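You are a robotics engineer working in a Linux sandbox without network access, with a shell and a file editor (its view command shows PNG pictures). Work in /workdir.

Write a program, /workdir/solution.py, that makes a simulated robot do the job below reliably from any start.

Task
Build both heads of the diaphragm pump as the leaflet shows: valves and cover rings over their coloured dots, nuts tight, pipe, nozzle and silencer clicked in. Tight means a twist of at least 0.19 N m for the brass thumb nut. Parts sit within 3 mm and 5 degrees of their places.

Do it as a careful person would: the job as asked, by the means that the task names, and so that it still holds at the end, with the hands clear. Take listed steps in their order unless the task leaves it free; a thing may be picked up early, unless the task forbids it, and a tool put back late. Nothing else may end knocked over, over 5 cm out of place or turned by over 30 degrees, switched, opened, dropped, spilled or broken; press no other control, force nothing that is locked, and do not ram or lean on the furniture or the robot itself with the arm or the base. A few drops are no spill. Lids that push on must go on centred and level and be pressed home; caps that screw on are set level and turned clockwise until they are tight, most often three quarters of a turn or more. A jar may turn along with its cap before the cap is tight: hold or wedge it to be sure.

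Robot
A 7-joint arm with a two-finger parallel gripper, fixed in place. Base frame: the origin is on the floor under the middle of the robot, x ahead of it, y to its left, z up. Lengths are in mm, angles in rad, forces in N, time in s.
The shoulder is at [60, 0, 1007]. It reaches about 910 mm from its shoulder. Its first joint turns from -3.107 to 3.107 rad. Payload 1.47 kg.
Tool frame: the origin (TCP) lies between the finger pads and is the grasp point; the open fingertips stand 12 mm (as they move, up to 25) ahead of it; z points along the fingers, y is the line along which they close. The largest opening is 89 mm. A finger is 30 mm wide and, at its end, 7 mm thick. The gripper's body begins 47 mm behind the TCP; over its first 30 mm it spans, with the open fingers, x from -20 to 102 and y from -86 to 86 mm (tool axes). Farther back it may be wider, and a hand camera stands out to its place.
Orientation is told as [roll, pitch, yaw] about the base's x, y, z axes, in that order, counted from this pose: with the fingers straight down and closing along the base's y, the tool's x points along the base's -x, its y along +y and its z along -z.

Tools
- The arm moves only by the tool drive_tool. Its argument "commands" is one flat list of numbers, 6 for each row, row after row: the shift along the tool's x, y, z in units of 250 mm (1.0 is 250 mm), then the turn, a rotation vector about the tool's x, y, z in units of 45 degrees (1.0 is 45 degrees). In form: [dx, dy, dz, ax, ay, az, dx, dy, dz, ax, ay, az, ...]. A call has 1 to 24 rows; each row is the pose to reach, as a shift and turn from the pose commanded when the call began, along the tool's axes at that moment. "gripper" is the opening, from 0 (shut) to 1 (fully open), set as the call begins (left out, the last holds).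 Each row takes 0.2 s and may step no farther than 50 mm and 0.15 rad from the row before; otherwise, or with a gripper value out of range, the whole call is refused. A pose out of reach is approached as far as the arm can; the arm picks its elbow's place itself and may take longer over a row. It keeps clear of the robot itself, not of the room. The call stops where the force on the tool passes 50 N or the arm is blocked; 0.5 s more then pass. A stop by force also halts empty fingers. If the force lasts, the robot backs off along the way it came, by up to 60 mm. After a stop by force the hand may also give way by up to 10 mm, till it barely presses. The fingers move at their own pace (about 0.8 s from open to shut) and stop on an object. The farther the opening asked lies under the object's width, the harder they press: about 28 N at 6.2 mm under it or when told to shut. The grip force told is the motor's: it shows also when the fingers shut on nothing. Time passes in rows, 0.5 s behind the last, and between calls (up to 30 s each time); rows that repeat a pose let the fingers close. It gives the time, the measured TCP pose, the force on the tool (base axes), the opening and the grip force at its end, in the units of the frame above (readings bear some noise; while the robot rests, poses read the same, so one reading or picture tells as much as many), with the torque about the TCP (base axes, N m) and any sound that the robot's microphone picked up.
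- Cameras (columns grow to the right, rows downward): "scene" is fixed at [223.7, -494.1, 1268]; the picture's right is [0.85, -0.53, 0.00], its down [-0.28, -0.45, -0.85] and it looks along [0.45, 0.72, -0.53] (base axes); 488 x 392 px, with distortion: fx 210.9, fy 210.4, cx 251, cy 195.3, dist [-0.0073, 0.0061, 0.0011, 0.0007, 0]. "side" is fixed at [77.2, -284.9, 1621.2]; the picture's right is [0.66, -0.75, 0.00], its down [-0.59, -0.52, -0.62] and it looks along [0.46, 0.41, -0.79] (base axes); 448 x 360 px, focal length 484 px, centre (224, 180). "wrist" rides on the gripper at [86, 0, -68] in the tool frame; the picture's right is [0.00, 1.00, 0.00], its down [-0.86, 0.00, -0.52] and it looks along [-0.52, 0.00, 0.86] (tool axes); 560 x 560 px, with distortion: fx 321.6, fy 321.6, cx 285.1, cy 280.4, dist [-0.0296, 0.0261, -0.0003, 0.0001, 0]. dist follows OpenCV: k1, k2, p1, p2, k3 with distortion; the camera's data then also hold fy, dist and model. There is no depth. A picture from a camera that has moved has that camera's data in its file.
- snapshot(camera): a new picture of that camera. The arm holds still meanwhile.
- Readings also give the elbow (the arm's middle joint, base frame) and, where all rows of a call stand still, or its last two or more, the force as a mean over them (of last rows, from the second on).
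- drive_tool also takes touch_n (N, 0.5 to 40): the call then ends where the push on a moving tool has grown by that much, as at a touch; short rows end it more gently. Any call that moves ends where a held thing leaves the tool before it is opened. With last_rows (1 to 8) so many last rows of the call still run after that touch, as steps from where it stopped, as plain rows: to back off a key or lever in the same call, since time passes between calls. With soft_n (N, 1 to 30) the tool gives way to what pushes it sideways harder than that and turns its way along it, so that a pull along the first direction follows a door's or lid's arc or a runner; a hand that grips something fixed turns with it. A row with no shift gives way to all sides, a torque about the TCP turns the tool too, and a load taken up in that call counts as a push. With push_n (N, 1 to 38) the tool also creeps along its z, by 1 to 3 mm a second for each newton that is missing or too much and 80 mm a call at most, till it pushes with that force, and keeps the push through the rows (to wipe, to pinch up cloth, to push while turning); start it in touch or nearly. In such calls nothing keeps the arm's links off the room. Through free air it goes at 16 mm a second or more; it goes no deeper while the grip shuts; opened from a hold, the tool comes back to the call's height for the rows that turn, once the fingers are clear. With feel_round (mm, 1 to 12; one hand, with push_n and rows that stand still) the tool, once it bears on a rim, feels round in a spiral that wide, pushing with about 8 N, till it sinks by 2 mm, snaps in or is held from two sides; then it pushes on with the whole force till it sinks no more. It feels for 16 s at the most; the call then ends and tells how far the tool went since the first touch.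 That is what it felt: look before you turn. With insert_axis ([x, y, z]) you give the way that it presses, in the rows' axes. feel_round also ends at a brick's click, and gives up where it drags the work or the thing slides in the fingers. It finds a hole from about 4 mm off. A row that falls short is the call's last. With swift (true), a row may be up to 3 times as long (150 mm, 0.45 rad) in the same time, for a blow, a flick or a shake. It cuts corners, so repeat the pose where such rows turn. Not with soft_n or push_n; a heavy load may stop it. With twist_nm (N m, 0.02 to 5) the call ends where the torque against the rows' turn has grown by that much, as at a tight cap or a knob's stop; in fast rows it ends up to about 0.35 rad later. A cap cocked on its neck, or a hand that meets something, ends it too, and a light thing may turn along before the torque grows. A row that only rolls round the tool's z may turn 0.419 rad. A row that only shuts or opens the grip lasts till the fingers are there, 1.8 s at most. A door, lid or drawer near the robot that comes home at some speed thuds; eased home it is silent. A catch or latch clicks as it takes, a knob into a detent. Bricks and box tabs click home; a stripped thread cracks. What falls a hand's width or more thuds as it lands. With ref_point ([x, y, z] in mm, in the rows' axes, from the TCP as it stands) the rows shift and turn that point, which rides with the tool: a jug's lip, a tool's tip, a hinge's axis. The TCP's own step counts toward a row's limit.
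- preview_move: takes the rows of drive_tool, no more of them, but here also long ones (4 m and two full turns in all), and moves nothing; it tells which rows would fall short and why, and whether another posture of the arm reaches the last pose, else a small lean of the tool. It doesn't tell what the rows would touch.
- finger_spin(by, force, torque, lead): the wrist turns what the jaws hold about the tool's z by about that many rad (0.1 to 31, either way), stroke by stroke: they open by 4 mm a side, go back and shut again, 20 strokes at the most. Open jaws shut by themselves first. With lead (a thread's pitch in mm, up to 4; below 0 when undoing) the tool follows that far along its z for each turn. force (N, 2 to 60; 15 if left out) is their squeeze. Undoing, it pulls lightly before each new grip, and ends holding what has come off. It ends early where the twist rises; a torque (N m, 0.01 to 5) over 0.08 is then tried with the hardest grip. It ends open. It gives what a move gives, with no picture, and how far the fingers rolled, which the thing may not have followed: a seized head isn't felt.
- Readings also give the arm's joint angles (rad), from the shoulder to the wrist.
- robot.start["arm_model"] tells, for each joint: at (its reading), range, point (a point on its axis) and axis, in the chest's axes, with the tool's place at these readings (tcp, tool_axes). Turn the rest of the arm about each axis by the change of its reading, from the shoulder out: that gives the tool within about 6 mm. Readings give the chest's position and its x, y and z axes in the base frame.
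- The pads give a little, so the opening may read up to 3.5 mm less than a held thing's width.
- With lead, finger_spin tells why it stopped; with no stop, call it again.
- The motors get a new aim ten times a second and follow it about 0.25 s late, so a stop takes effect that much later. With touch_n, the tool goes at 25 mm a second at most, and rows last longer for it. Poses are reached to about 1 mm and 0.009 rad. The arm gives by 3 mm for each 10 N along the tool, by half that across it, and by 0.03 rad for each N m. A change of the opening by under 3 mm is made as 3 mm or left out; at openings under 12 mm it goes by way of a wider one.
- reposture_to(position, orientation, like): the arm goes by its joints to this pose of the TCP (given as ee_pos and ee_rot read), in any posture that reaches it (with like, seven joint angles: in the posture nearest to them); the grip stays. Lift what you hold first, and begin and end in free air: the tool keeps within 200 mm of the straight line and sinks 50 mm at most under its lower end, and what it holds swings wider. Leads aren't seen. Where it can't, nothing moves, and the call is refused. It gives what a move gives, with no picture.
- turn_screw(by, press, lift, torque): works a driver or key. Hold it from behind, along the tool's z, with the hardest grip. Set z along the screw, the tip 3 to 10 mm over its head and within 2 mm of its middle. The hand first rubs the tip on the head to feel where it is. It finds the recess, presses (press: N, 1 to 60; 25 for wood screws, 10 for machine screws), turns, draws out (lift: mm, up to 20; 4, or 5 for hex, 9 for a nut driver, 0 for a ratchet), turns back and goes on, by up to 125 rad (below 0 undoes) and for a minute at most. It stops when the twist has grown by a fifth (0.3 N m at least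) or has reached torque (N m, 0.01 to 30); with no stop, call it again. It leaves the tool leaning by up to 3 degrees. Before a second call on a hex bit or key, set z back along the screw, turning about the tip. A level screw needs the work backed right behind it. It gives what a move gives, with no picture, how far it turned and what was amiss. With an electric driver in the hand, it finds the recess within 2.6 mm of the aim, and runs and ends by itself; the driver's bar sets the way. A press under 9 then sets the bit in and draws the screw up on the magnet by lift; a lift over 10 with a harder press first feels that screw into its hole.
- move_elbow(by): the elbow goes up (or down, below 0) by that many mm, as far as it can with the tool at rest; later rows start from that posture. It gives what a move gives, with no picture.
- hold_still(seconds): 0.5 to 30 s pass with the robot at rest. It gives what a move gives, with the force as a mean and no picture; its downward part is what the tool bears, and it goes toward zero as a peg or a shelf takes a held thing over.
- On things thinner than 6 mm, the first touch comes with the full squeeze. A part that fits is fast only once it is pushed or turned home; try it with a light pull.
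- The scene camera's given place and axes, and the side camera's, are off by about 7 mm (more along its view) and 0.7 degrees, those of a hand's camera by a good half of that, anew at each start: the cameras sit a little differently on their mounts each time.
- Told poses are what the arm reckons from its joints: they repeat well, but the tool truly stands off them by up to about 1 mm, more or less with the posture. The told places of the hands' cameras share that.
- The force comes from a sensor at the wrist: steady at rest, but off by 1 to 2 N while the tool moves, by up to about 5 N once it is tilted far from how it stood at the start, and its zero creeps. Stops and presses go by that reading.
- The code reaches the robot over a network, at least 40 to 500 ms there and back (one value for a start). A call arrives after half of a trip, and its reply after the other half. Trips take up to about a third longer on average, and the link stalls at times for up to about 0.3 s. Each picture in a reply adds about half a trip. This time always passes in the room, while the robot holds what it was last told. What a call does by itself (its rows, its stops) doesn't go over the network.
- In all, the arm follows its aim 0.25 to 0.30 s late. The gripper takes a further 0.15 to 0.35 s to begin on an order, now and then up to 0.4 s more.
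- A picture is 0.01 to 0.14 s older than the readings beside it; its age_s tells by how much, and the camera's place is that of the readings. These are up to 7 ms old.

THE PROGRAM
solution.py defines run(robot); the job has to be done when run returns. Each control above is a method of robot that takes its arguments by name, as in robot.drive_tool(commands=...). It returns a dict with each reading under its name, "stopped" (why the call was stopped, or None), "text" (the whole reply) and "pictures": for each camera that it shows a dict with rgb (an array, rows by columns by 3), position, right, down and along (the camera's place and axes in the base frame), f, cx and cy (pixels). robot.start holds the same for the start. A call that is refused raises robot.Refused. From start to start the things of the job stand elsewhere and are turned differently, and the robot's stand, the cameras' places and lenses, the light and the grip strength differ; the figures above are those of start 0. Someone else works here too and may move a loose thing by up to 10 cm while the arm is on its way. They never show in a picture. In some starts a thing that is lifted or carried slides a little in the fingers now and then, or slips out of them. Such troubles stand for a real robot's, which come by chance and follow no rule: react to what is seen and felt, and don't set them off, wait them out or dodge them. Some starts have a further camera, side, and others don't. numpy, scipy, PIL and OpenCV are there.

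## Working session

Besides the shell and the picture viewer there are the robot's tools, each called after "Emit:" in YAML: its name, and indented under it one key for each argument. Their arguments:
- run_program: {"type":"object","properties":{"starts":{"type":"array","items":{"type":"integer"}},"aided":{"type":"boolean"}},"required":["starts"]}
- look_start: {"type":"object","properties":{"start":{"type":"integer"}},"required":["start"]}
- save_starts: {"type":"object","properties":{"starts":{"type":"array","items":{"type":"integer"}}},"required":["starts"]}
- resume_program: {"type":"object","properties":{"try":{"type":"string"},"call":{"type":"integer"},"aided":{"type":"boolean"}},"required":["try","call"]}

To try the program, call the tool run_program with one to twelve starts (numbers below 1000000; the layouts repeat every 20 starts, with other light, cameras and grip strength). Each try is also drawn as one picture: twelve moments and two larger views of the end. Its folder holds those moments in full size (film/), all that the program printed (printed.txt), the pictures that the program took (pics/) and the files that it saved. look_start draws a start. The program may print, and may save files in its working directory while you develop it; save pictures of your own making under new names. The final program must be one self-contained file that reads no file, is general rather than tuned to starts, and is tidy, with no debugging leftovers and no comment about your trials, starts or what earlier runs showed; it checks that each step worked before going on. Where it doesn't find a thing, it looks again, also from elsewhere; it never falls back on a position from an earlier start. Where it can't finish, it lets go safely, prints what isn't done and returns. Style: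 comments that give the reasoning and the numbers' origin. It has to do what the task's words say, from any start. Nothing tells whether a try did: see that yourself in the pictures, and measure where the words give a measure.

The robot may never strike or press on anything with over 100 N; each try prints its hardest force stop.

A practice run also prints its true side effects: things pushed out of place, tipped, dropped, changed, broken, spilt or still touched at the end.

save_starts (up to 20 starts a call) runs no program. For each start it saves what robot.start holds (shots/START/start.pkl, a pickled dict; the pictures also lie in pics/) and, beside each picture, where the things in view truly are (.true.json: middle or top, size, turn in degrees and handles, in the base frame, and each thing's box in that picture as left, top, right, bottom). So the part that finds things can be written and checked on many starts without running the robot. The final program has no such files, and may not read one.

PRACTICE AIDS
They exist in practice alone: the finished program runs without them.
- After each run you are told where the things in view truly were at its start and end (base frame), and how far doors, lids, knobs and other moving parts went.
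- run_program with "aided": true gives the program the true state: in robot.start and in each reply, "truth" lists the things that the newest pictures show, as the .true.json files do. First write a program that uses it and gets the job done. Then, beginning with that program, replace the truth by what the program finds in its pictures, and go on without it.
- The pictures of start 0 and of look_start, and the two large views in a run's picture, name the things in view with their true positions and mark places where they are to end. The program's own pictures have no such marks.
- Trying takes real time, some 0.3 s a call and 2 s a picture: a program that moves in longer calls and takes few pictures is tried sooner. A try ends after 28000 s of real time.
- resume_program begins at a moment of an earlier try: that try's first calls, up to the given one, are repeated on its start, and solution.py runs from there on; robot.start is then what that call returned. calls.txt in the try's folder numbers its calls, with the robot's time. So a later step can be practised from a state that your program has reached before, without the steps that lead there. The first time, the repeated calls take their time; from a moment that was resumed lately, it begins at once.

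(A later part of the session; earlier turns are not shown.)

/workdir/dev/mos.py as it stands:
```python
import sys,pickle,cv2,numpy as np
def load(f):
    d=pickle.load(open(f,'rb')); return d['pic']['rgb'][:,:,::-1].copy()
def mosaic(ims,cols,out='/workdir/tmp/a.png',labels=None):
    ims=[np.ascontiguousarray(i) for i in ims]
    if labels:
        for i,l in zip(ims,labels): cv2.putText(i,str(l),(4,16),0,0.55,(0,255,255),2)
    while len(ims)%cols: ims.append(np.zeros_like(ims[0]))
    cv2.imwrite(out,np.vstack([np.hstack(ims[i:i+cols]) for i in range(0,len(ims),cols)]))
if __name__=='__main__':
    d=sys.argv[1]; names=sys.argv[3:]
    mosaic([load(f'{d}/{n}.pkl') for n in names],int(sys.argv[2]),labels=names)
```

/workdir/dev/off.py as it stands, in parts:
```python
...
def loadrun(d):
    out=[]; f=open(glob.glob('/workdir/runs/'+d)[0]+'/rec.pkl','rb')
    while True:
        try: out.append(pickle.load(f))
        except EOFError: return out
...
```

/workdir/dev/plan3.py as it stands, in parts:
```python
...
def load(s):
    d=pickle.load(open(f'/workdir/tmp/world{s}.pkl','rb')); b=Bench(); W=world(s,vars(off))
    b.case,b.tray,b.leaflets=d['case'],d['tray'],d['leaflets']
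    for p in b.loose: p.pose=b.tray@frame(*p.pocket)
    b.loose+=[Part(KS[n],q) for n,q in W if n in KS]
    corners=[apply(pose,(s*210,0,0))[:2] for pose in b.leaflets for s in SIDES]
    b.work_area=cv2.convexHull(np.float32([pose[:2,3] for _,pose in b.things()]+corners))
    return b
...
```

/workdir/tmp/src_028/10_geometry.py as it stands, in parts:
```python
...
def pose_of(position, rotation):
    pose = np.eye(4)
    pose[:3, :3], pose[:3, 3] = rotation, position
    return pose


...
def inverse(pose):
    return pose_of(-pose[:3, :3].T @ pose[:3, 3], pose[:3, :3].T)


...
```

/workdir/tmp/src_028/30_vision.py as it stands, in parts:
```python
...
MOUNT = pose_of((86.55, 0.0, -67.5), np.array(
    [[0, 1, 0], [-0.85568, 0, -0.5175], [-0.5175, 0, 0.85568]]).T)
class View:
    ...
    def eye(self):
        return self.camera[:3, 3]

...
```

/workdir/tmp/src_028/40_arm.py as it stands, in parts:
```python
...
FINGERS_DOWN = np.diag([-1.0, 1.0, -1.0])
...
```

View /workdir/tmp/a.png

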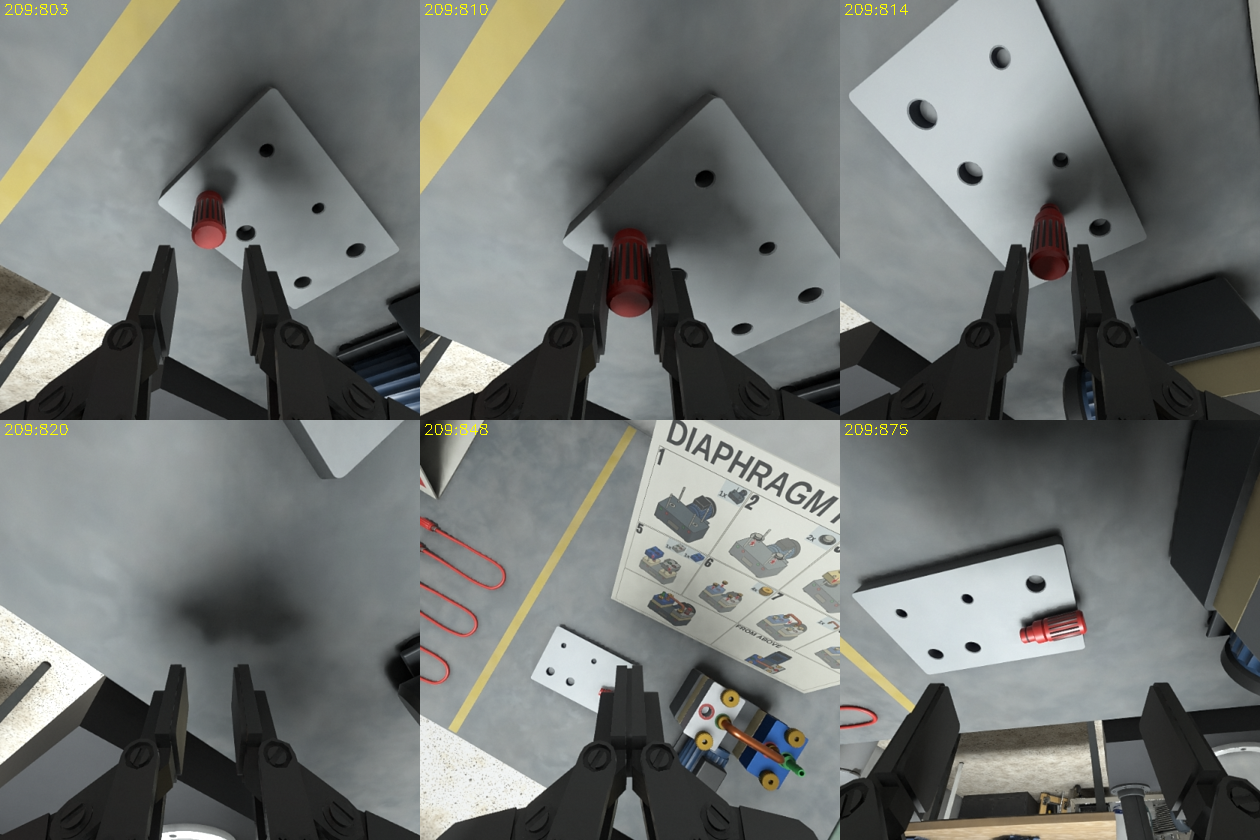

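```bash
cd /workdir && sed -n 455,545p runs/028_start207/log.txt | cut -c1-230; python3 dev/sum.py '028_start207' | cut -c1-200
```

```text
[377] PART red valve [-41.    0.   80.7] 2.944 607.1
[378]    drive 6 {} [460.45 239.48 896.75] [-1.1  -0.7   0.28] [ 0.8 -0.1 -0.5] 19.7 [0.03 2.33 1.29] 
[379]    drive 1 {'gripper': 0.29213483146067415} [460.65 238.78 896.75] [-0.9  -1.4   0.28] [ 0.8  0.1 -0.6] 25.7 [0.03 2.33 1.29] 
[380]    swing [461.15 240.27 896.46] [ 0.19 -0.11  0.07] 25.7 [ 0.01 -0.01 -0.01  0.01  0.01  0.   -0.01] 615.9 
[381]    swing [460.85 240.57 895.96] [ 0.47  0.   -0.35] 25.7 [ 0. -0.  0.  0.  0.  0.  0.] 617.5 
[382]    drive 7 {'touch_n': 6.0} [460.15 240.77 790.26] [-0.23  0.2   0.18] [ 1.2  0.3 -0.2] 25.7 [ 0.01  2.26 -0.17] 
[384]     offset [ 2.1   2.2  -0.66 -0.18 -0.4  -0.37]
[384] seen red valve [-1.85  1.21  0.   -0.    0.    0.  ] 0.915 199 grip [1.57 0.   0.  ] 26
[385]    drive 5 {'touch_n': 4.5} [460.75 238.37 773.16] [ 0.06 -0.01  0.08] [ 1.   0.2 -0.4] 25.7 [ 0.01  2.27 -0.18] 
[386]    drive 5 {'touch_n': 4.5} [460.35 238.57 758.96] [-0.34  0.19 -0.12] [ 1.   0.3 -0.4] 25.7 [ 0.01  2.27 -0.18] 
[388]     offset [ 2.2   2.23 -0.27  0.09 -0.43 -0.56]
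[389]    drive 1 {'gripper': 0.0} [460.45 238.57 759.16] [-0.24  0.19  0.08] [ 1.1  0.2 -0.2] 14.0 [ 0.01  2.27 -0.18] 
[389] gripped [ 0.08 -0.59  1.18 -0.    0.    0.  ] 0.905 14.0 [ 1.1  0.2 -0.2]
[391]     offset [ 2.19  2.23 -0.36  0.04 -0.34 -0.58]
[391] closed [ 0.09 -1.43 -0.    0.    0.   -0.  ] 0.858
[392]    drive 3 {} [460.65 238.57 764.86] [-0.04  0.19 -0.22] [ 0.9  0.3 -0.4] 14.0 [ 0.01  2.27 -0.18] 
[393]    drive 3 {} [460.75 238.47 795.96] [0.06 0.09 0.11] [ 1.3  0.1 -0.4] 14.0 [ 0.01  2.26 -0.18] 
[394]    swing [470.14 227.84 796.15] [0.15 0.53 0.19] 14.0 [-0.01 -0.01  0.01  0.01 -0.01  0.    0.  ] 634.3 
[395]    drive 3 {} [470.14 227.84 826.55] [0.15 0.53 0.59] [ 1.2  0.2 -0.5] 14.0 [ 0.02  2.23 -0.28] 
[396]    swing [478.64 216.44 826.25] [-0.64  0.19  0.29] 14.0 [-0.01 -0.01  0.01  0.01 -0.01  0.    0.01] 636.4 
[397]    drive 2 {} [479.54 216.74 841.05] [0.26 0.49 0.09] [ 0.9  0.1 -0.6] 14.0 [ 0.01  2.21 -0.37] 
[398]    swing [488.74 205.14 841.15] [ 0.17 -0.04  0.19] 14.0 [-0.01 -0.01  0.01  0.01 -0.01  0.    0.  ] 638.4 
[399]    drive 2 {} [488.64 204.94 856.05] [ 0.07 -0.24  0.09] [ 1.1  0.1 -0.5] 14.0 [ 0.01  2.19 -0.47] 
[400]    swing [497.64 194.04 856.35] [-0.22 -0.08  0.39] 14.0 [-0.   -0.01  0.01  0.01 -0.01 -0.    0.01] 640.4 
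[401]    drive 3 {} [497.94 193.94 885.95] [ 0.08 -0.18 -0.01] [ 1.1  0.  -0.6] 14.0 [ 0.01  2.14 -0.56] 
[402]    swing [507.04 182.54 885.75] [-0.11 -0.52 -0.21] 14.0 [-0.   -0.01  0.    0.01  0.   -0.   -0.01] 642.5 
[403]    drive 2 {} [507.14 183.04 901.15] [-0.01 -0.02  0.19] [ 1.1  0.2 -0.5] 14.0 [ 0.    2.1  -0.66] 
[404]    swing [516.84 172.04 900.85] [ 0.4   0.05 -0.11] 14.0 [ 0.01 -0.01 -0.01  0.01  0.   -0.   -0.  ] 644.5 
[405]    drive 2 {} [516.34 171.64 916.35] [-0.1  -0.35  0.39] [ 1.2  0.  -0.7] 14.0 [-0.01  2.07 -0.76] 
[406]    swing [554.54 127.24 915.95] [ 0.94 -0.5  -0.01] 14.0 [ 0.03 -0.01 -0.03  0.01  0.01  0.   -0.01] 646.7 
[407]    drive 4 {'touch_n': 6.0} [553.54 127.94 868.15] [-0.06  0.2   0.1 ] [ 1.2 -0.1 -0.5] 14.0 [-0.03  2.04 -1.13] 
[409]     offset [ 0.87  2.89 -0.56  0.86 -1.78 -0.6 ]
[409]   tipped? [-0.01  0.03 -0.06 -0.    1.57 -0.  ] 0.857 0.872
[409] in hand [ 0.    0.03 -0.04] [-0.    0.03 -0.  ] 0.872 146
[409] pump [ 0.18 -0.14 -0.12  0.    0.   -0.16] 0.653 812
[409] guide [ 0.09  0.14  0.    0.    0.   -0.28] 0.835 97
[410]    drive 6 {'touch_n': 4.5} [553.34 127.54 851.15] [-0.23  0.05  0.26] [ 1.3  0.2 -0.3] 14.0 [-0.03  2.05 -1.13] 
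[411]    drive 11 {'touch_n': 4.5} [553.84 127.64 849.15] [0.27 0.15 5.26] [1.  0.1 0.1] 14.0 [-0.03  2.05 -1.13] stopped in row 8: TOUCH
[411] entered [ 0.27  0.15 10.76] [-0.3 -0.1  0.4]
[412]    drive 3 {'push_n': 8, 'feel_round': 3, 'insert_axis': [0.004046257230057584, 0.0009784487565329587, 0.9999913351826901]} [556.34 131.64 848.75] [ 2.5  4.  -0.4] [0.2 2.4 6.8] 14.0 [-0.02  2.05 -1.13] the tool went since t
[412] felt [ 2.77  4.15 10.36] [-1.1  2.2  7.1]
[413]    drive 2 {} [556.44 131.64 848.75] [ 0.26 -0.33  1.3 ] [-0.6  1.1  9. ] 14.0 [-0.02  2.04 -1.13] 
[414]    drive 2 {} [556.54 131.54 848.65] [ 0.65 -0.57  2.5 ] [-1.5  0.8 10.8] 14.0 [-0.02  2.04 -1.13] 
[415]    drive 2 {} [556.54 131.54 848.65] [ 1.07 -0.66  3.8 ] [-1.4  1.1 13.4] 14.0 [-0.02  2.05 -1.13] 
[416]    drive 2 {} [556.54 131.54 848.65] [ 1.47 -0.79  4.49] [-1.2  1.  13.3] 14.0 [-0.02  2.05 -1.13] 
[417]    drive 2 {} [556.64 131.54 848.65] [ 1.95 -0.91  5.21] [-1.8 -0.3 15.1] 14.0 [-0.02  2.05 -1.13] 
[417] pressed False -0.1 [-3.1 -0.5 15.4]
[418]    drive 2 {} [556.04 131.34 848.65] [ 1.77 -1.04  1.05] [3.1 1.2 7.5] 14.0 [-0.02  2.05 -1.12] 
[419]    drive 2 {} [555.34 131.04 848.65] [ 0.83 -1.48 -1.05] [2.5 0.9 4.8] 14.0 [-0.02  2.05 -1.12] 
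[420]    drive 2 {} [555.04 130.94 848.65] [ 0.36 -1.67 -2.43] [1.8 0.6 3.7] 14.0 [-0.02  2.05 -1.12] 
[421]    drive 2 {} [554.34 130.64 848.65] [-0.4  -2.03 -3.51] [2.  0.6 2.3] 14.0 [-0.02  2.05 -1.12] 
[421] RETRY 10.255
[422]    drive 2 {} [554.34 129.44 848.65] [ 0.   -1.2  -2.24] [0.7 1.6 4.2] 14.0 [-0.02  2.06 -1.13] 
[423]    drive 3 {'touch_n': 8} [552.24 125.94 863.15] [-1.36 -1.8  -4.9 ] [ 1.1  0.2 -0.4] 14.0 [-0.02  2.05 -1.13] 
[425]     offset [ 0.93  2.79 -0.45  0.86 -1.62  0.15]
[425]   tipped? [-0.02  0.01 -0.72 -0.    1.    0.  ] 0.837 0.842
[425] in hand [-0.02  0.02 -0.61] [-0.01  0.02  0.  ] 0.842 146
[425] pump [-0.48  0.07  0.66 -0.   -0.    0.29] 0.626 810
[425] guide [-0.07 -0.22  0.    0.    0.   -0.  ] 0.922 102
[426]    drive 6 {'touch_n': 4.5} [552.34 126.34 848.55] [-0.92 -1.88 -2.51] [1.  0.  0.2] 14.0 [-0.02  2.06 -1.13] stopped in row 6: TOUCH
[426] TROUBLE a move was stopped: stopped in row 6: the force on the tool changed by as much as was asked; the commanded pose now lies on the row's line, as far along as the tool got
[429]    drive 3 {} [551.84 125.94 893.75] [-0.5 -0.4  0.2] [ 1.1  0.1 -0.5] 14.0 [-0.02  2.01 -1.13] 
[430]    drive 2 {} [552.44 126.04 908.55] [ 0.1 -0.3 -0.2] [ 1.2  0.1 -0.5] 14.0 [-0.02  1.99 -1.13] 
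[431]    swing [505.89 183.5  908.94] [-0.39  0.24  0.19] 14.0 [-0.01 -0.01  0.01  0.01  0.   -0.   -0.  ] 683.7 
[432]    swing [460.29 240.4  909.44] [0.08 0.21 0.69] 14.0 [-0.06 -0.01  0.07  0.01 -0.01  0.    0.  ] 685.3 
[433]    drive 8 {'touch_n': 6.0} [460.29 240.2  772.34] [0.08 0.01 0.14] [ 1.1  0.  -0.4] 14.0 [0.01 2.26 0.22] 
[435]     offset [ 2.97  1.35 -0.68 -0.74 -1.78 -0.32]
[435]   tipped? [-0.01  0.   -0.16  0.01 -0.56  0.  ] 0.887 0.869
[435] in hand [-0.03  0.   -0.14] [ 0.01 -0.02  0.  ] 0.869 146
[436]    drive 20 {'touch_n': 4.5} [460.89 240.4  758.64] [0.66 0.19 4.59] [ 0.8  0.1 -0.2] 14.0 [0.01 2.26 0.22] stopped in row 18: TOUCH
[436] put down [0.69 0.11 1.58] [ 0.8  0.1 -0.2]
[437]    drive 1 {'gripper': 0.2247191011235955} [459.69 240.   758.64] [-1.2 -0.4  0. ] [ 0.9  0.2 -0.2] 19.7 [0.01 2.27 0.22] 
[438]    drive 5 {} [460.09 239.9  796.54] [-0.8  -0.5  -0.11] [ 1.2  0.2 -0.5] 19.7 [0.01 2.26 0.22] 
[439]    drive 5 {} [460.39 239.7  893.64] [-0.5  -0.7   0.48] [ 1.2  0.4 -0.4] 19.7 [0.02 2.18 0.22] 
[440]    swing [461.2  240.21 990.94] [0.56 0.16 0.5 ] 19.7 [-0.03 -0.01  0.02  0.01  0.    0.   -0.  ] 702.6 
[441]    swing [ 460.8   239.51 1088.54] [ 0.41 -0.19  0.82] 19.7 [-0.03 -0.01  0.03  0.    0.    0.01 -0.  ] 703.8 
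[442]    drive 1 {'gripper': 0.0} [ 461.    239.61 1087.64] [ 0.61 -0.09 -0.08] [ 1.   0.2 -0.6] 0.0 [0.03 1.74 0.21] 
[443]    swing [ 137.9   337.41 1088.44] [-0.06 -0.54  0.72] 0.0 [-0.08 -0.01  0.07  0.01  0.03 -0.02 -0.02] 707.6 
[445]     offset [ 3.19  0.68  0.42 -0.62 -0.51 -0.82]
[446]    swing [ 259.81  162.11 1087.75] [ 0.   -0.31  0.03] 0.0 [-0.07 -0.01  0.05  0.01  0.03 -0.02 -0.04] 710.3 
[448]     offset [ 2.45 -1.33  0.87 -0.45 -0.03 -0.86]
[449]    swing [ 312.81  -49.13 1087.97] [0.14 0.48 0.25] 0.0 [-0.   -0.   -0.   -0.   -0.    0.01 -0.01] 716.5 
[451]     offset [ 1.4   2.83  0.76 -0.73 -1.34 -1.7 ]
[452]    swing [ 329.2  -219.1  1088.28] [-0.3  -0.79  0.56] 0.0 [ 0.03  0.   -0.04 -0.   -0.01  0.   -0.  ] 718.9 
[454]     offset [ 2.61  2.43  1.08 -1.01 -1.14 -0.63]
[455]    swing [ 559.1  -170.87 1087.5 ] [ 0.51  0.8  -0.22] 0.0 [-0.02 -0.    0.01  0.    0.    0.01 -0.01] 722.9 
[457]     offset [ 2.72 -0.45  0.76 -0.02 -0.58 -0.58]
[458]    swing [ 584.9    54.41 1087.02] [ 0.48 -0.71 -0.71] 0.0 [-0.01 -0.01  0.01  0.   -0.    0.01 -0.  ] 726.2 
[460]     offset [ 2.92  1.26  0.93 -1.36 -1.1  -1.16]
[461]    swing [ 511.61  271.71 1087.23] [-0.39  0.12 -0.49] 0.0 [-0.02 -0.01  0.02  0.01  0.01  0.01 -0.01] 728.7 
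[463]     offset [ 2.49  2.14  0.74  0.34 -0.65 -0.02]
== 028_start207

[53] ASIDE silver cover s0.9 z+0.3 h(0.0,-0.1,-0.0°,0.8)
[76] diaphragm  s0.9 z+0.4 h(-0.0,-0.1,-0.0°,0.8) e(0.1,0.4,10.5) FELT(-1.4,-0.3,0.2) =0.1/0.9
[116] diaphragm  s0.9 z+0.6 h(-0.0,-0.1,-0.0°,0.8) e(-0.2,0.4,7.5) l0.8 =0.0/0.8
[155] valve block  s0.9 z+0.0 h(0.0,0.2,-0.1°,0.7) e(-0.5,0.2,60.8) FELT(-2.1,0.1,-0.2) =-0.3/0.9
[191] valve block  s0.9 z+0.1 h(-0.0,0.1,-0.1°,0.8) e(-0.7,0.2,59.7) FELT(0.1,0.6,-0.9) =-0.1/0.9
[234] red valve  s0.9 z+0.9 h(-0.0,0.1,0.0°,0.9) e(0.0,0.1,8.2) FELT(-0.9,-0.1,1.0) =0.7/0.9
[267] green valve  s0.7 z+0.5 h(-0.0,0.0,0.0°,0.8) e(-0.3,0.3,8.2) FELT(-0.1,0.2,0.7) =0.9/0.8
[304] green valve  s0.8 z+0.8 h(-0.0,0.1,0.0°,0.8) e(0.7,0.3,8.7) FELT(1.8,-0.4,-0.1) =0.4/0.8
[345] ASIDE red valve  s0.7 z+0.7 h(-0.0,-0.0,0.0°,0.7)
[377] red valve  s0.9 z+1.2 h(0.0,-0.0,0.0°,0.9) e(0.3,0.1,10.8) FELT(2.8,4.2,10.4) p(-0.1,15N) RETRY h(-0.0,-0.6,0.0°,0.8)
   [426] TROUBLE a move was stopped: stopped in row 6: the force on the tool changed by as much as was asked; the comma h(-0.0,-0.1,-0.0°,0.9)
[506] red valve  s0.9 z+0.5 h(0.0,-0.1,0.0°,0.8) e(0.9,-0.6,8.9) FELT(1.1,-1.9,0.5) =0.0/0.7
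[544] silver cover  s0.8 z+0.8 h(0.0,-0.0,-0.0°,0.8) e(-0.5,0.3,35.7) FELT(-1.9,0.4,-2.2) =-1.2/0.8
[580] blue cover  s0.8 z+1.0 h(-0.0,0.1,0.2°,0.8) e(-0.3,0.5,34.0) l-0.1 =-0.6/0.9
[620] ASIDE thumb nut  s0.8 z+0.6 h(-0.0,0.1,0.0°,0.6)
[649] thumb nut  s0.8 z+0.1 h(-0.0,-0.2,-0.0°,0.8) e(-0.2,0.1,8.3) FELT(-0.9,0.1,4.3) =5.4/0.9 spin873 spin871 spin871T =-0.3/0.9
[691] thumb nut  s1.0 z+0.9 h(-0.0,-0.1,-0.0°,0.8) e(-0.3,-0.3,9.3) FELT(-1.0,-0.8,6.0) =6.0/0.8 spin873 spin870 spin870T =0.2/0.8
[740] thumb nut  s0.7 z+0.6 h(-0.0,-0.1,-0.0°,0.8) e(-0.1,0.1,9.4) FELT(-0.5,0.3,5.7) =6.6/1.0 spin874 spin872 spin872T =0.7/0.9
[787] thumb nut  s0.8 z+0.4 h(-0.0,-0.1,0.0°,0.8) e(0.4,0.2,10.1) FELT(-0.1,-0.1,6.7) =6.6/1.0 spin873 spin870 spin870T =0.7/0.9
[831] pipe  s0.7 z+1.5 h(0.0,0.4,0.0°,0.8) e(0.4,-0.8,12.8) FELT(0.7,-1.7,1.1) p(-0.4,16N) =3.2/0.7 pSNAP(-1.7,19N) =2.7/0.8
[899] nozzle  s0.9 z+0.6 h(0.3,0.4,1.2°,0.9) e(0.6,-0.9,11.4) FELT(2.2,-1.0,5.2) pSNAP(-6.4,21N) =0.2/0.9
[956] silencer  s0.9 z+0.2 h(0.0,0.3,0.0°,0.7) e(0.3,-0.2,11.8) FELT(1.1,-1.5,0.2) p(-0.4,17N) =0.0/0.7 pSNAP(-1.3,20N) =-1.1/0.8
```

```bash
cd /workdir && cat > dev/offs.py <<'EOF'
import sys; sys.path.insert(0,'/workdir/dev')
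from off import *
for d in sorted(glob.glob('/workdir/runs/'+sys.argv[1])):
    rec=loadrun(os.path.basename(d)); A=[];B=[];W=[]
    for i,r in enumerate(rec):
        if r[0]=='snapshot' and rec[i-1][0]=='hold_still':
            p=r[2]['pictures']['wrist']; q=rec[i-1][2]
            told=pose_of(p['position'],Rotation.from_matrix(np.column_stack([p['right'],p['down'],p['along']])).as_matrix())
            T=told@inverse(MOUNT); R=Rotation.from_euler('xyz',q['ee_rot']).as_matrix()@FINGERS_DOWN
            A.append(np.c_[np.eye(3),T[:3,:3]]); B.append(T[:3,3]-q['ee_pos']); W.append(Rotation.from_matrix(R.T@T[:3,:3]).as_rotvec())
    A=np.vstack(A);B=np.array(B); x=np.linalg.lstsq(A,B.ravel(),rcond=None)[0]
    print(os.path.basename(d),len(B),'mean',B.mean(0),'std',B.std(0),'| base',x[:3],'tool',x[3:],'resid',(B.ravel()-A@x).reshape(-1,3).std(0),'rot',1000*np.mean(W,0))
EOF
python3 dev/offs.py '02[78]_*'
```

```text
027_start180 141 mean [ 0.75 -0.56  0.93] std [0.17 0.17 0.15] | base [ 0.76 -0.6   0.71] tool [ 0.02 -0.07 -0.23] resid [0.17 0.16 0.14] rot [-0.51  0.26  1.21]
027_start181 248 mean [0.12 0.98 0.85] std [0.17 0.16 0.19] | base [0.13 0.99 0.6 ] tool [ 0.03  0.02 -0.26] resid [0.16 0.15 0.19] rot [ 0.38  0.28 -0.21]
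027_start182 108 mean [-0.78 -0.7   1.01] std [0.17 0.18 0.17] | base [-0.78 -0.8   0.54] tool [ 0.06 -0.15 -0.48] resid [0.14 0.15 0.17] rot [-0.48  0.27  1.48]
027_start188 126 mean [ 0.49 -0.91  0.93] std [0.15 0.18 0.16] | base [ 0.49 -0.98  0.83] tool [ 0.05 -0.09 -0.1 ] resid [0.14 0.17 0.16] rot [0.25 1.26 0.97]
027_start189 108 mean [ 0.62 -1.11  1.05] std [0.15 0.18 0.18] | base [ 0.64 -1.17  0.95] tool [ 0.04 -0.1  -0.1 ] resid [0.15 0.16 0.18] rot [-1.32  1.17  1.55]
027_start192 174 mean [ 0.42 -1.21  1.08] std [0.16 0.16 0.19] | base [ 0.42 -1.24  0.85] tool [ 0.04 -0.03 -0.23] resid [0.16 0.16 0.19] rot [-1.54 -0.    0.37]
027_start193 173 mean [0.96 0.81 1.14] std [0.16 0.15 0.16] | base [0.95 0.82 0.98] tool [ 0.05  0.01 -0.15] resid [0.15 0.14 0.16] rot [-0.04  0.43 -0.1 ]
027_start194 188 mean [ 0.36 -1.22  1.12] std [0.17 0.19 0.16] | base [ 0.35 -1.17  0.87] tool [ 0.06  0.06 -0.25] resid [0.16 0.17 0.16] rot [ 0.11  0.33 -1.  ]
027_start196 126 mean [0.29 0.81 0.16] std [0.62 0.87 0.43] | base [-0.83  0.55  0.52] tool [1.55 0.13 0.54] resid [0.16 0.16 0.15] rot [ 0.77  0.37 -1.31]
027_start197 108 mean [0.85 0.26 1.  ] std [0.17 0.16 0.2 ] | base [0.84 0.33 0.81] tool [ 0.04  0.11 -0.19] resid [0.15 0.15 0.2 ] rot [ 0.11 -0.37 -1.28]
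027_start198 140 mean [-0.57  0.82  0.87] std [0.18 0.16 0.15] | base [-0.57  0.78  0.58] tool [ 0.08 -0.03 -0.28] resid [0.16 0.15 0.15] rot [0.43 0.81 0.3 ]
027_start199 112 mean [-0.62 -0.93  1.  ] std [0.16 0.16 0.19] | base [-0.63 -0.96  0.87] tool [ 0.02 -0.04 -0.13] resid [0.15 0.16 0.19] rot [-0.73 -0.26  0.77]
028_start200 108 mean [ 0.73 -1.04  1.09] std [0.15 0.16 0.18] | base [ 0.72 -1.02  0.93] tool [ 0.02  0.02 -0.16] resid [0.15 0.16 0.18] rot [-0.17  0.28 -0.49]
028_start201 120 mean [0.72 0.37 0.81] std [0.19 0.18 0.14] | base [0.73 0.28 0.63] tool [ 0.01 -0.16 -0.18] resid [0.16 0.16 0.14] rot [-0.52  0.    1.6 ]
028_start202 138 mean [-0.78 -0.98  1.19] std [0.17 0.16 0.17] | base [-0.78 -0.98  0.85] tool [ 0.04  0.01 -0.34] resid [0.15 0.16 0.17] rot [ 0.77 -0.56  0.14]
028_start203 142 mean [0.34 1.33 1.09] std [0.17 0.14 0.16] | base [0.32 1.33 0.96] tool [ 0.04  0.01 -0.12] resid [0.17 0.14 0.16] rot [0.64 0.95 0.4 ]
028_start204 116 mean [-0.41  0.79  0.91] std [0.17 0.17 0.16] | base [-0.44  0.89  0.7 ] tool [ 0.01  0.14 -0.21] resid [0.16 0.16 0.16] rot [ 0.7  -0.36 -1.14]
028_start205 112 mean [ 0.85 -0.06  0.97] std [0.17 0.16 0.16] | base [ 0.8  -0.04  0.68] tool [ 0.05  0.06 -0.29] resid [0.16 0.15 0.16] rot [ 0.4  -0.69 -0.15]
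028_start206 138 mean [0.82 0.32 0.87] std [0.17 0.18 0.16] | base [0.81 0.36 0.56] tool [ 0.05  0.08 -0.32] resid [0.16 0.16 0.16] rot [-0.23  0.47 -0.63]
028_start207 135 mean [ 2.14  1.16 -0.36] std [1.07 1.23 0.52] | base [0.53 0.63 0.58] tool [ 2.31 -0.09  1.15] resid [0.15 0.15 0.17] rot [-0.35  0.73  0.78]
028_start209 133 mean [-0.16  1.04  0.99] std [0.17 0.15 0.16] | base [-0.18  1.03  0.74] tool [ 0.05  0.02 -0.26] resid [0.16 0.14 0.16] rot [-0.05  0.2   0.08]
028_start212 164 mean [ 0.05 -1.17  1.09] std [0.15 0.14 0.16] | base [ 0.04 -1.19  0.89] tool [ 0.05 -0.01 -0.2 ] resid [0.14 0.14 0.16] rot [0.65 0.45 0.16]
028_start214 112 mean [-0.78  0.14  0.8 ] std [0.19 0.18 0.16] | base [-0.82 -0.    0.67] tool [ 0.04 -0.2  -0.13] resid [0.15 0.15 0.16] rot [0.62 1.04 2.03]
028_start218 188 mean [-0.07  0.98  0.79] std [0.16 0.17 0.16] | base [-0.06  0.95  0.61] tool [ 0.03 -0.07 -0.19] resid [0.15 0.16 0.16] rot [0.27 0.62 0.71]
```

```bash
cd /workdir && cat > dev/mounts.py <<'EOF'
import sys; sys.path.insert(0,'/workdir/dev')
from off import *
seen={}
def add(n,q):
    p=q['pictures']['wrist']
    told=pose_of(p['position'],Rotation.from_matrix(np.column_stack([p['right'],p['down'],p['along']])).as_matrix())
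    T=pose_of(q['ee_pos'],Rotation.from_euler('xyz',q['ee_rot']).as_matrix()@FINGERS_DOWN)
    M=inverse(T)@told
    seen[n]=(M[:3,3]-MOUNT[:3,3],1000*Rotation.from_matrix(MOUNT[:3,:3].T@M[:3,:3]).as_rotvec(),p['f'],p['cx'],p['cy'],list(p.keys()))
for f in glob.glob('/workdir/shots/*/start.pkl'): add(int(f.split('/')[-2]),pickle.load(open(f,'rb')))
for f in glob.glob('/workdir/runs/*/rec.pkl'):
    try: r=pickle.load(open(f,'rb'))
    except Exception: continue
    if r[2]['clock']==0: add(int(f.split('/')[-2].split('start')[1].split('_')[0]),r[2])
print(len(seen),seen[207][5])
for n,v in sorted(seen.items(),key=lambda kv:-np.linalg.norm(kv[1][0]-[0,0,1]))[:25]: print(n,*v[:5])
print(np.percentile([v[2] for v in seen.values()],[0,10,50,90,100]))
EOF
python3 dev/mounts.py; python3 - <<'EOF'
import pickle,glob
q=pickle.load(open(glob.glob('/workdir/shots/*/start.pkl')[0],'rb')); print(q.keys()); print(q['text']); print(q['arm_model'])
EOF
```

```text
110 ['position', 'right', 'down', 'along', 'f', 'cx', 'cy', 'fy', 'dist', 'model', 'age_s', 'rgb']
69 [-2.55 -1.07  2.7 ] [-0.57 -1.09 -1.28] 321.6 285.1 280.4
28 [-1.35  0.   -1.4 ] [-0.26 -1.07 -0.4 ] 321.6 285.1 280.4
78 [-0.95 -0.06 -1.5 ] [-1.52 -2.06 -0.4 ] 321.6 285.1 280.4
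121 [-1.19  0.26 -1.37] [0.43 2.9  0.83] 321.6 285.1 280.4
9 [ 1.05  0.77 -1.3 ] [ 0.95  0.68 -1.21] 321.6 285.1 280.4
200 [-0.55 -1.24 -1.2 ] [ 0.01  0.54 -0.95] 321.6 285.1 280.4
1 [-1.29  0.5  -1.17] [ 0.71  0.6  -0.85] 321.6 285.1 280.4
196 [ 2.21  0.24 -0.28] [2.01 2.16 0.09] 321.6 285.1 280.4
107 [-0.85 -1.21 -1.1 ] [ 1.31 -0.66 -0.61] 321.6 285.1 280.4
11 [ 0.85  0.7  -1.3 ] [-0.35  1.41  0.18] 321.6 285.1 280.4
13 [-0.95 -1.07 -1.1 ] [-1.25  2.01 -0.25] 321.6 285.1 280.4
102 [ 0.99 -0.9  -1.13] [-0.01 -0.62 -1.47] 321.6 285.1 280.4
193 [-0.95  1.   -1.1 ] [ 0.59 -0.5   0.02] 321.6 285.1 280.4
202 [ 0.69 -0.63 -1.33] [1.15 0.64 1.26] 321.6 285.1 280.4
163 [-0.59 -1.25 -1.07] [ 0.93  2.83 -0.5 ] 321.6 285.1 280.4
36 [ 2.05 -0.02 -0.4 ] [-0.93 -0.54  0.76] 321.6 285.1 280.4
37 [-0.25  1.27 -1.1 ] [0.45 1.11 0.4 ] 321.6 285.1 280.4
212 [-0.15 -1.1  -1.2 ] [ 0.54  0.92 -0.06] 321.6 285.1 280.4
160 [ 1.35  0.46 -1.  ] [2.21 1.61 0.68] 321.6 285.1 280.4
39 [-0.05 -1.43 -1.  ] [-0.57  1.79 -2.4 ] 321.6 285.1 280.4
15 [-0.05  1.07 -1.2 ] [3.28 1.5  2.06] 321.6 285.1 280.4
120 [ 0.05  1.24 -1.1 ] [ 1.48 -0.25  0.92] 321.6 285.1 280.4
197 [-1.05  0.6  -1.1 ] [ 2.03  0.95 -0.69] 321.6 285.1 280.4
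76 [-1.95  1.4   1.3 ] [0.95 1.43 1.48] 321.6 285.1 280.4
26 [-0.91 -0.23 -1.23] [-0.02 -1.06  0.67] 321.6 285.1 280.4
[321.6 321.6 321.6 321.6 321.6]
dict_keys(['stopped', 'text', 'clock', 'ee_pos', 'ee_rot', 'contact_force', 'ft_torque', 'finger_gap', 'grasp_force', 'joint angles', 'elbow', 'chest position', 'chest axes', 'pictures', 'arm_model'])
clock: 0.0
ee_pos: [454.1, 281.0, 990.3]
ee_rot: [0.0, 0.0, 0.0]
contact_force: [0.0, 0.0, 0.0]
ft_torque: [0.0, 0.0, 0.0]
finger_gap: 88.7
grasp_force: 0.0
joint angles: [0.45, 0.033, 0.173, 1.936, -0.007, 1.173, -2.517]
elbow: [110.9, 35.0, 1298.0]
chest position: [-0.0, 0.1, 1006.9]
chest axes: [[1.0, 0.0, 0.0], [0.0, 1.0, 0.0], [0.0, 0.0, 1.0]]
{'at': [0.44977, 0.03351, 0.17226, 1.9354, -0.00681, 1.17304, -2.51642], 'range': [[-3.05433, 3.05433], [-2.02458, 2.05949], [-3.05433, 3.05433], [-0.05236, 3.15905], [-3.05433, 3.05433], [-1.65806, 3.10669], [-3.05433, 3.05433]], 'point': [[60.0, 0.0, 0.0], [60.0, 0.0, 0.0], [68.8, 4.3, 292.8], [111.5, 34.8, 291.1], [392.3, 236.6, 229.9], [392.3, 236.6, 229.9], [454.0, 281.0, 133.0]], 'axis': [[0.0, 0.0, 1.0], [-0.4348, 0.9005, 0.0], [0.0302, 0.0146, 0.9994], [-0.5826, 0.8127, 0.0057], [0.7481, 0.539, -0.3872], [-0.5847, 0.8112, -0.0005], [0.0005, -0.0003, -1.0]], 'slides': [False, False, False, False, False, False, False], 'tcp': [454.1, 281.0, -16.8], 'tool_axes': [[-1.0, 0.0006, -0.0005], [0.0006, 1.0, -0.0003], [0.0005, -0.0003, -1.0]]}
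```

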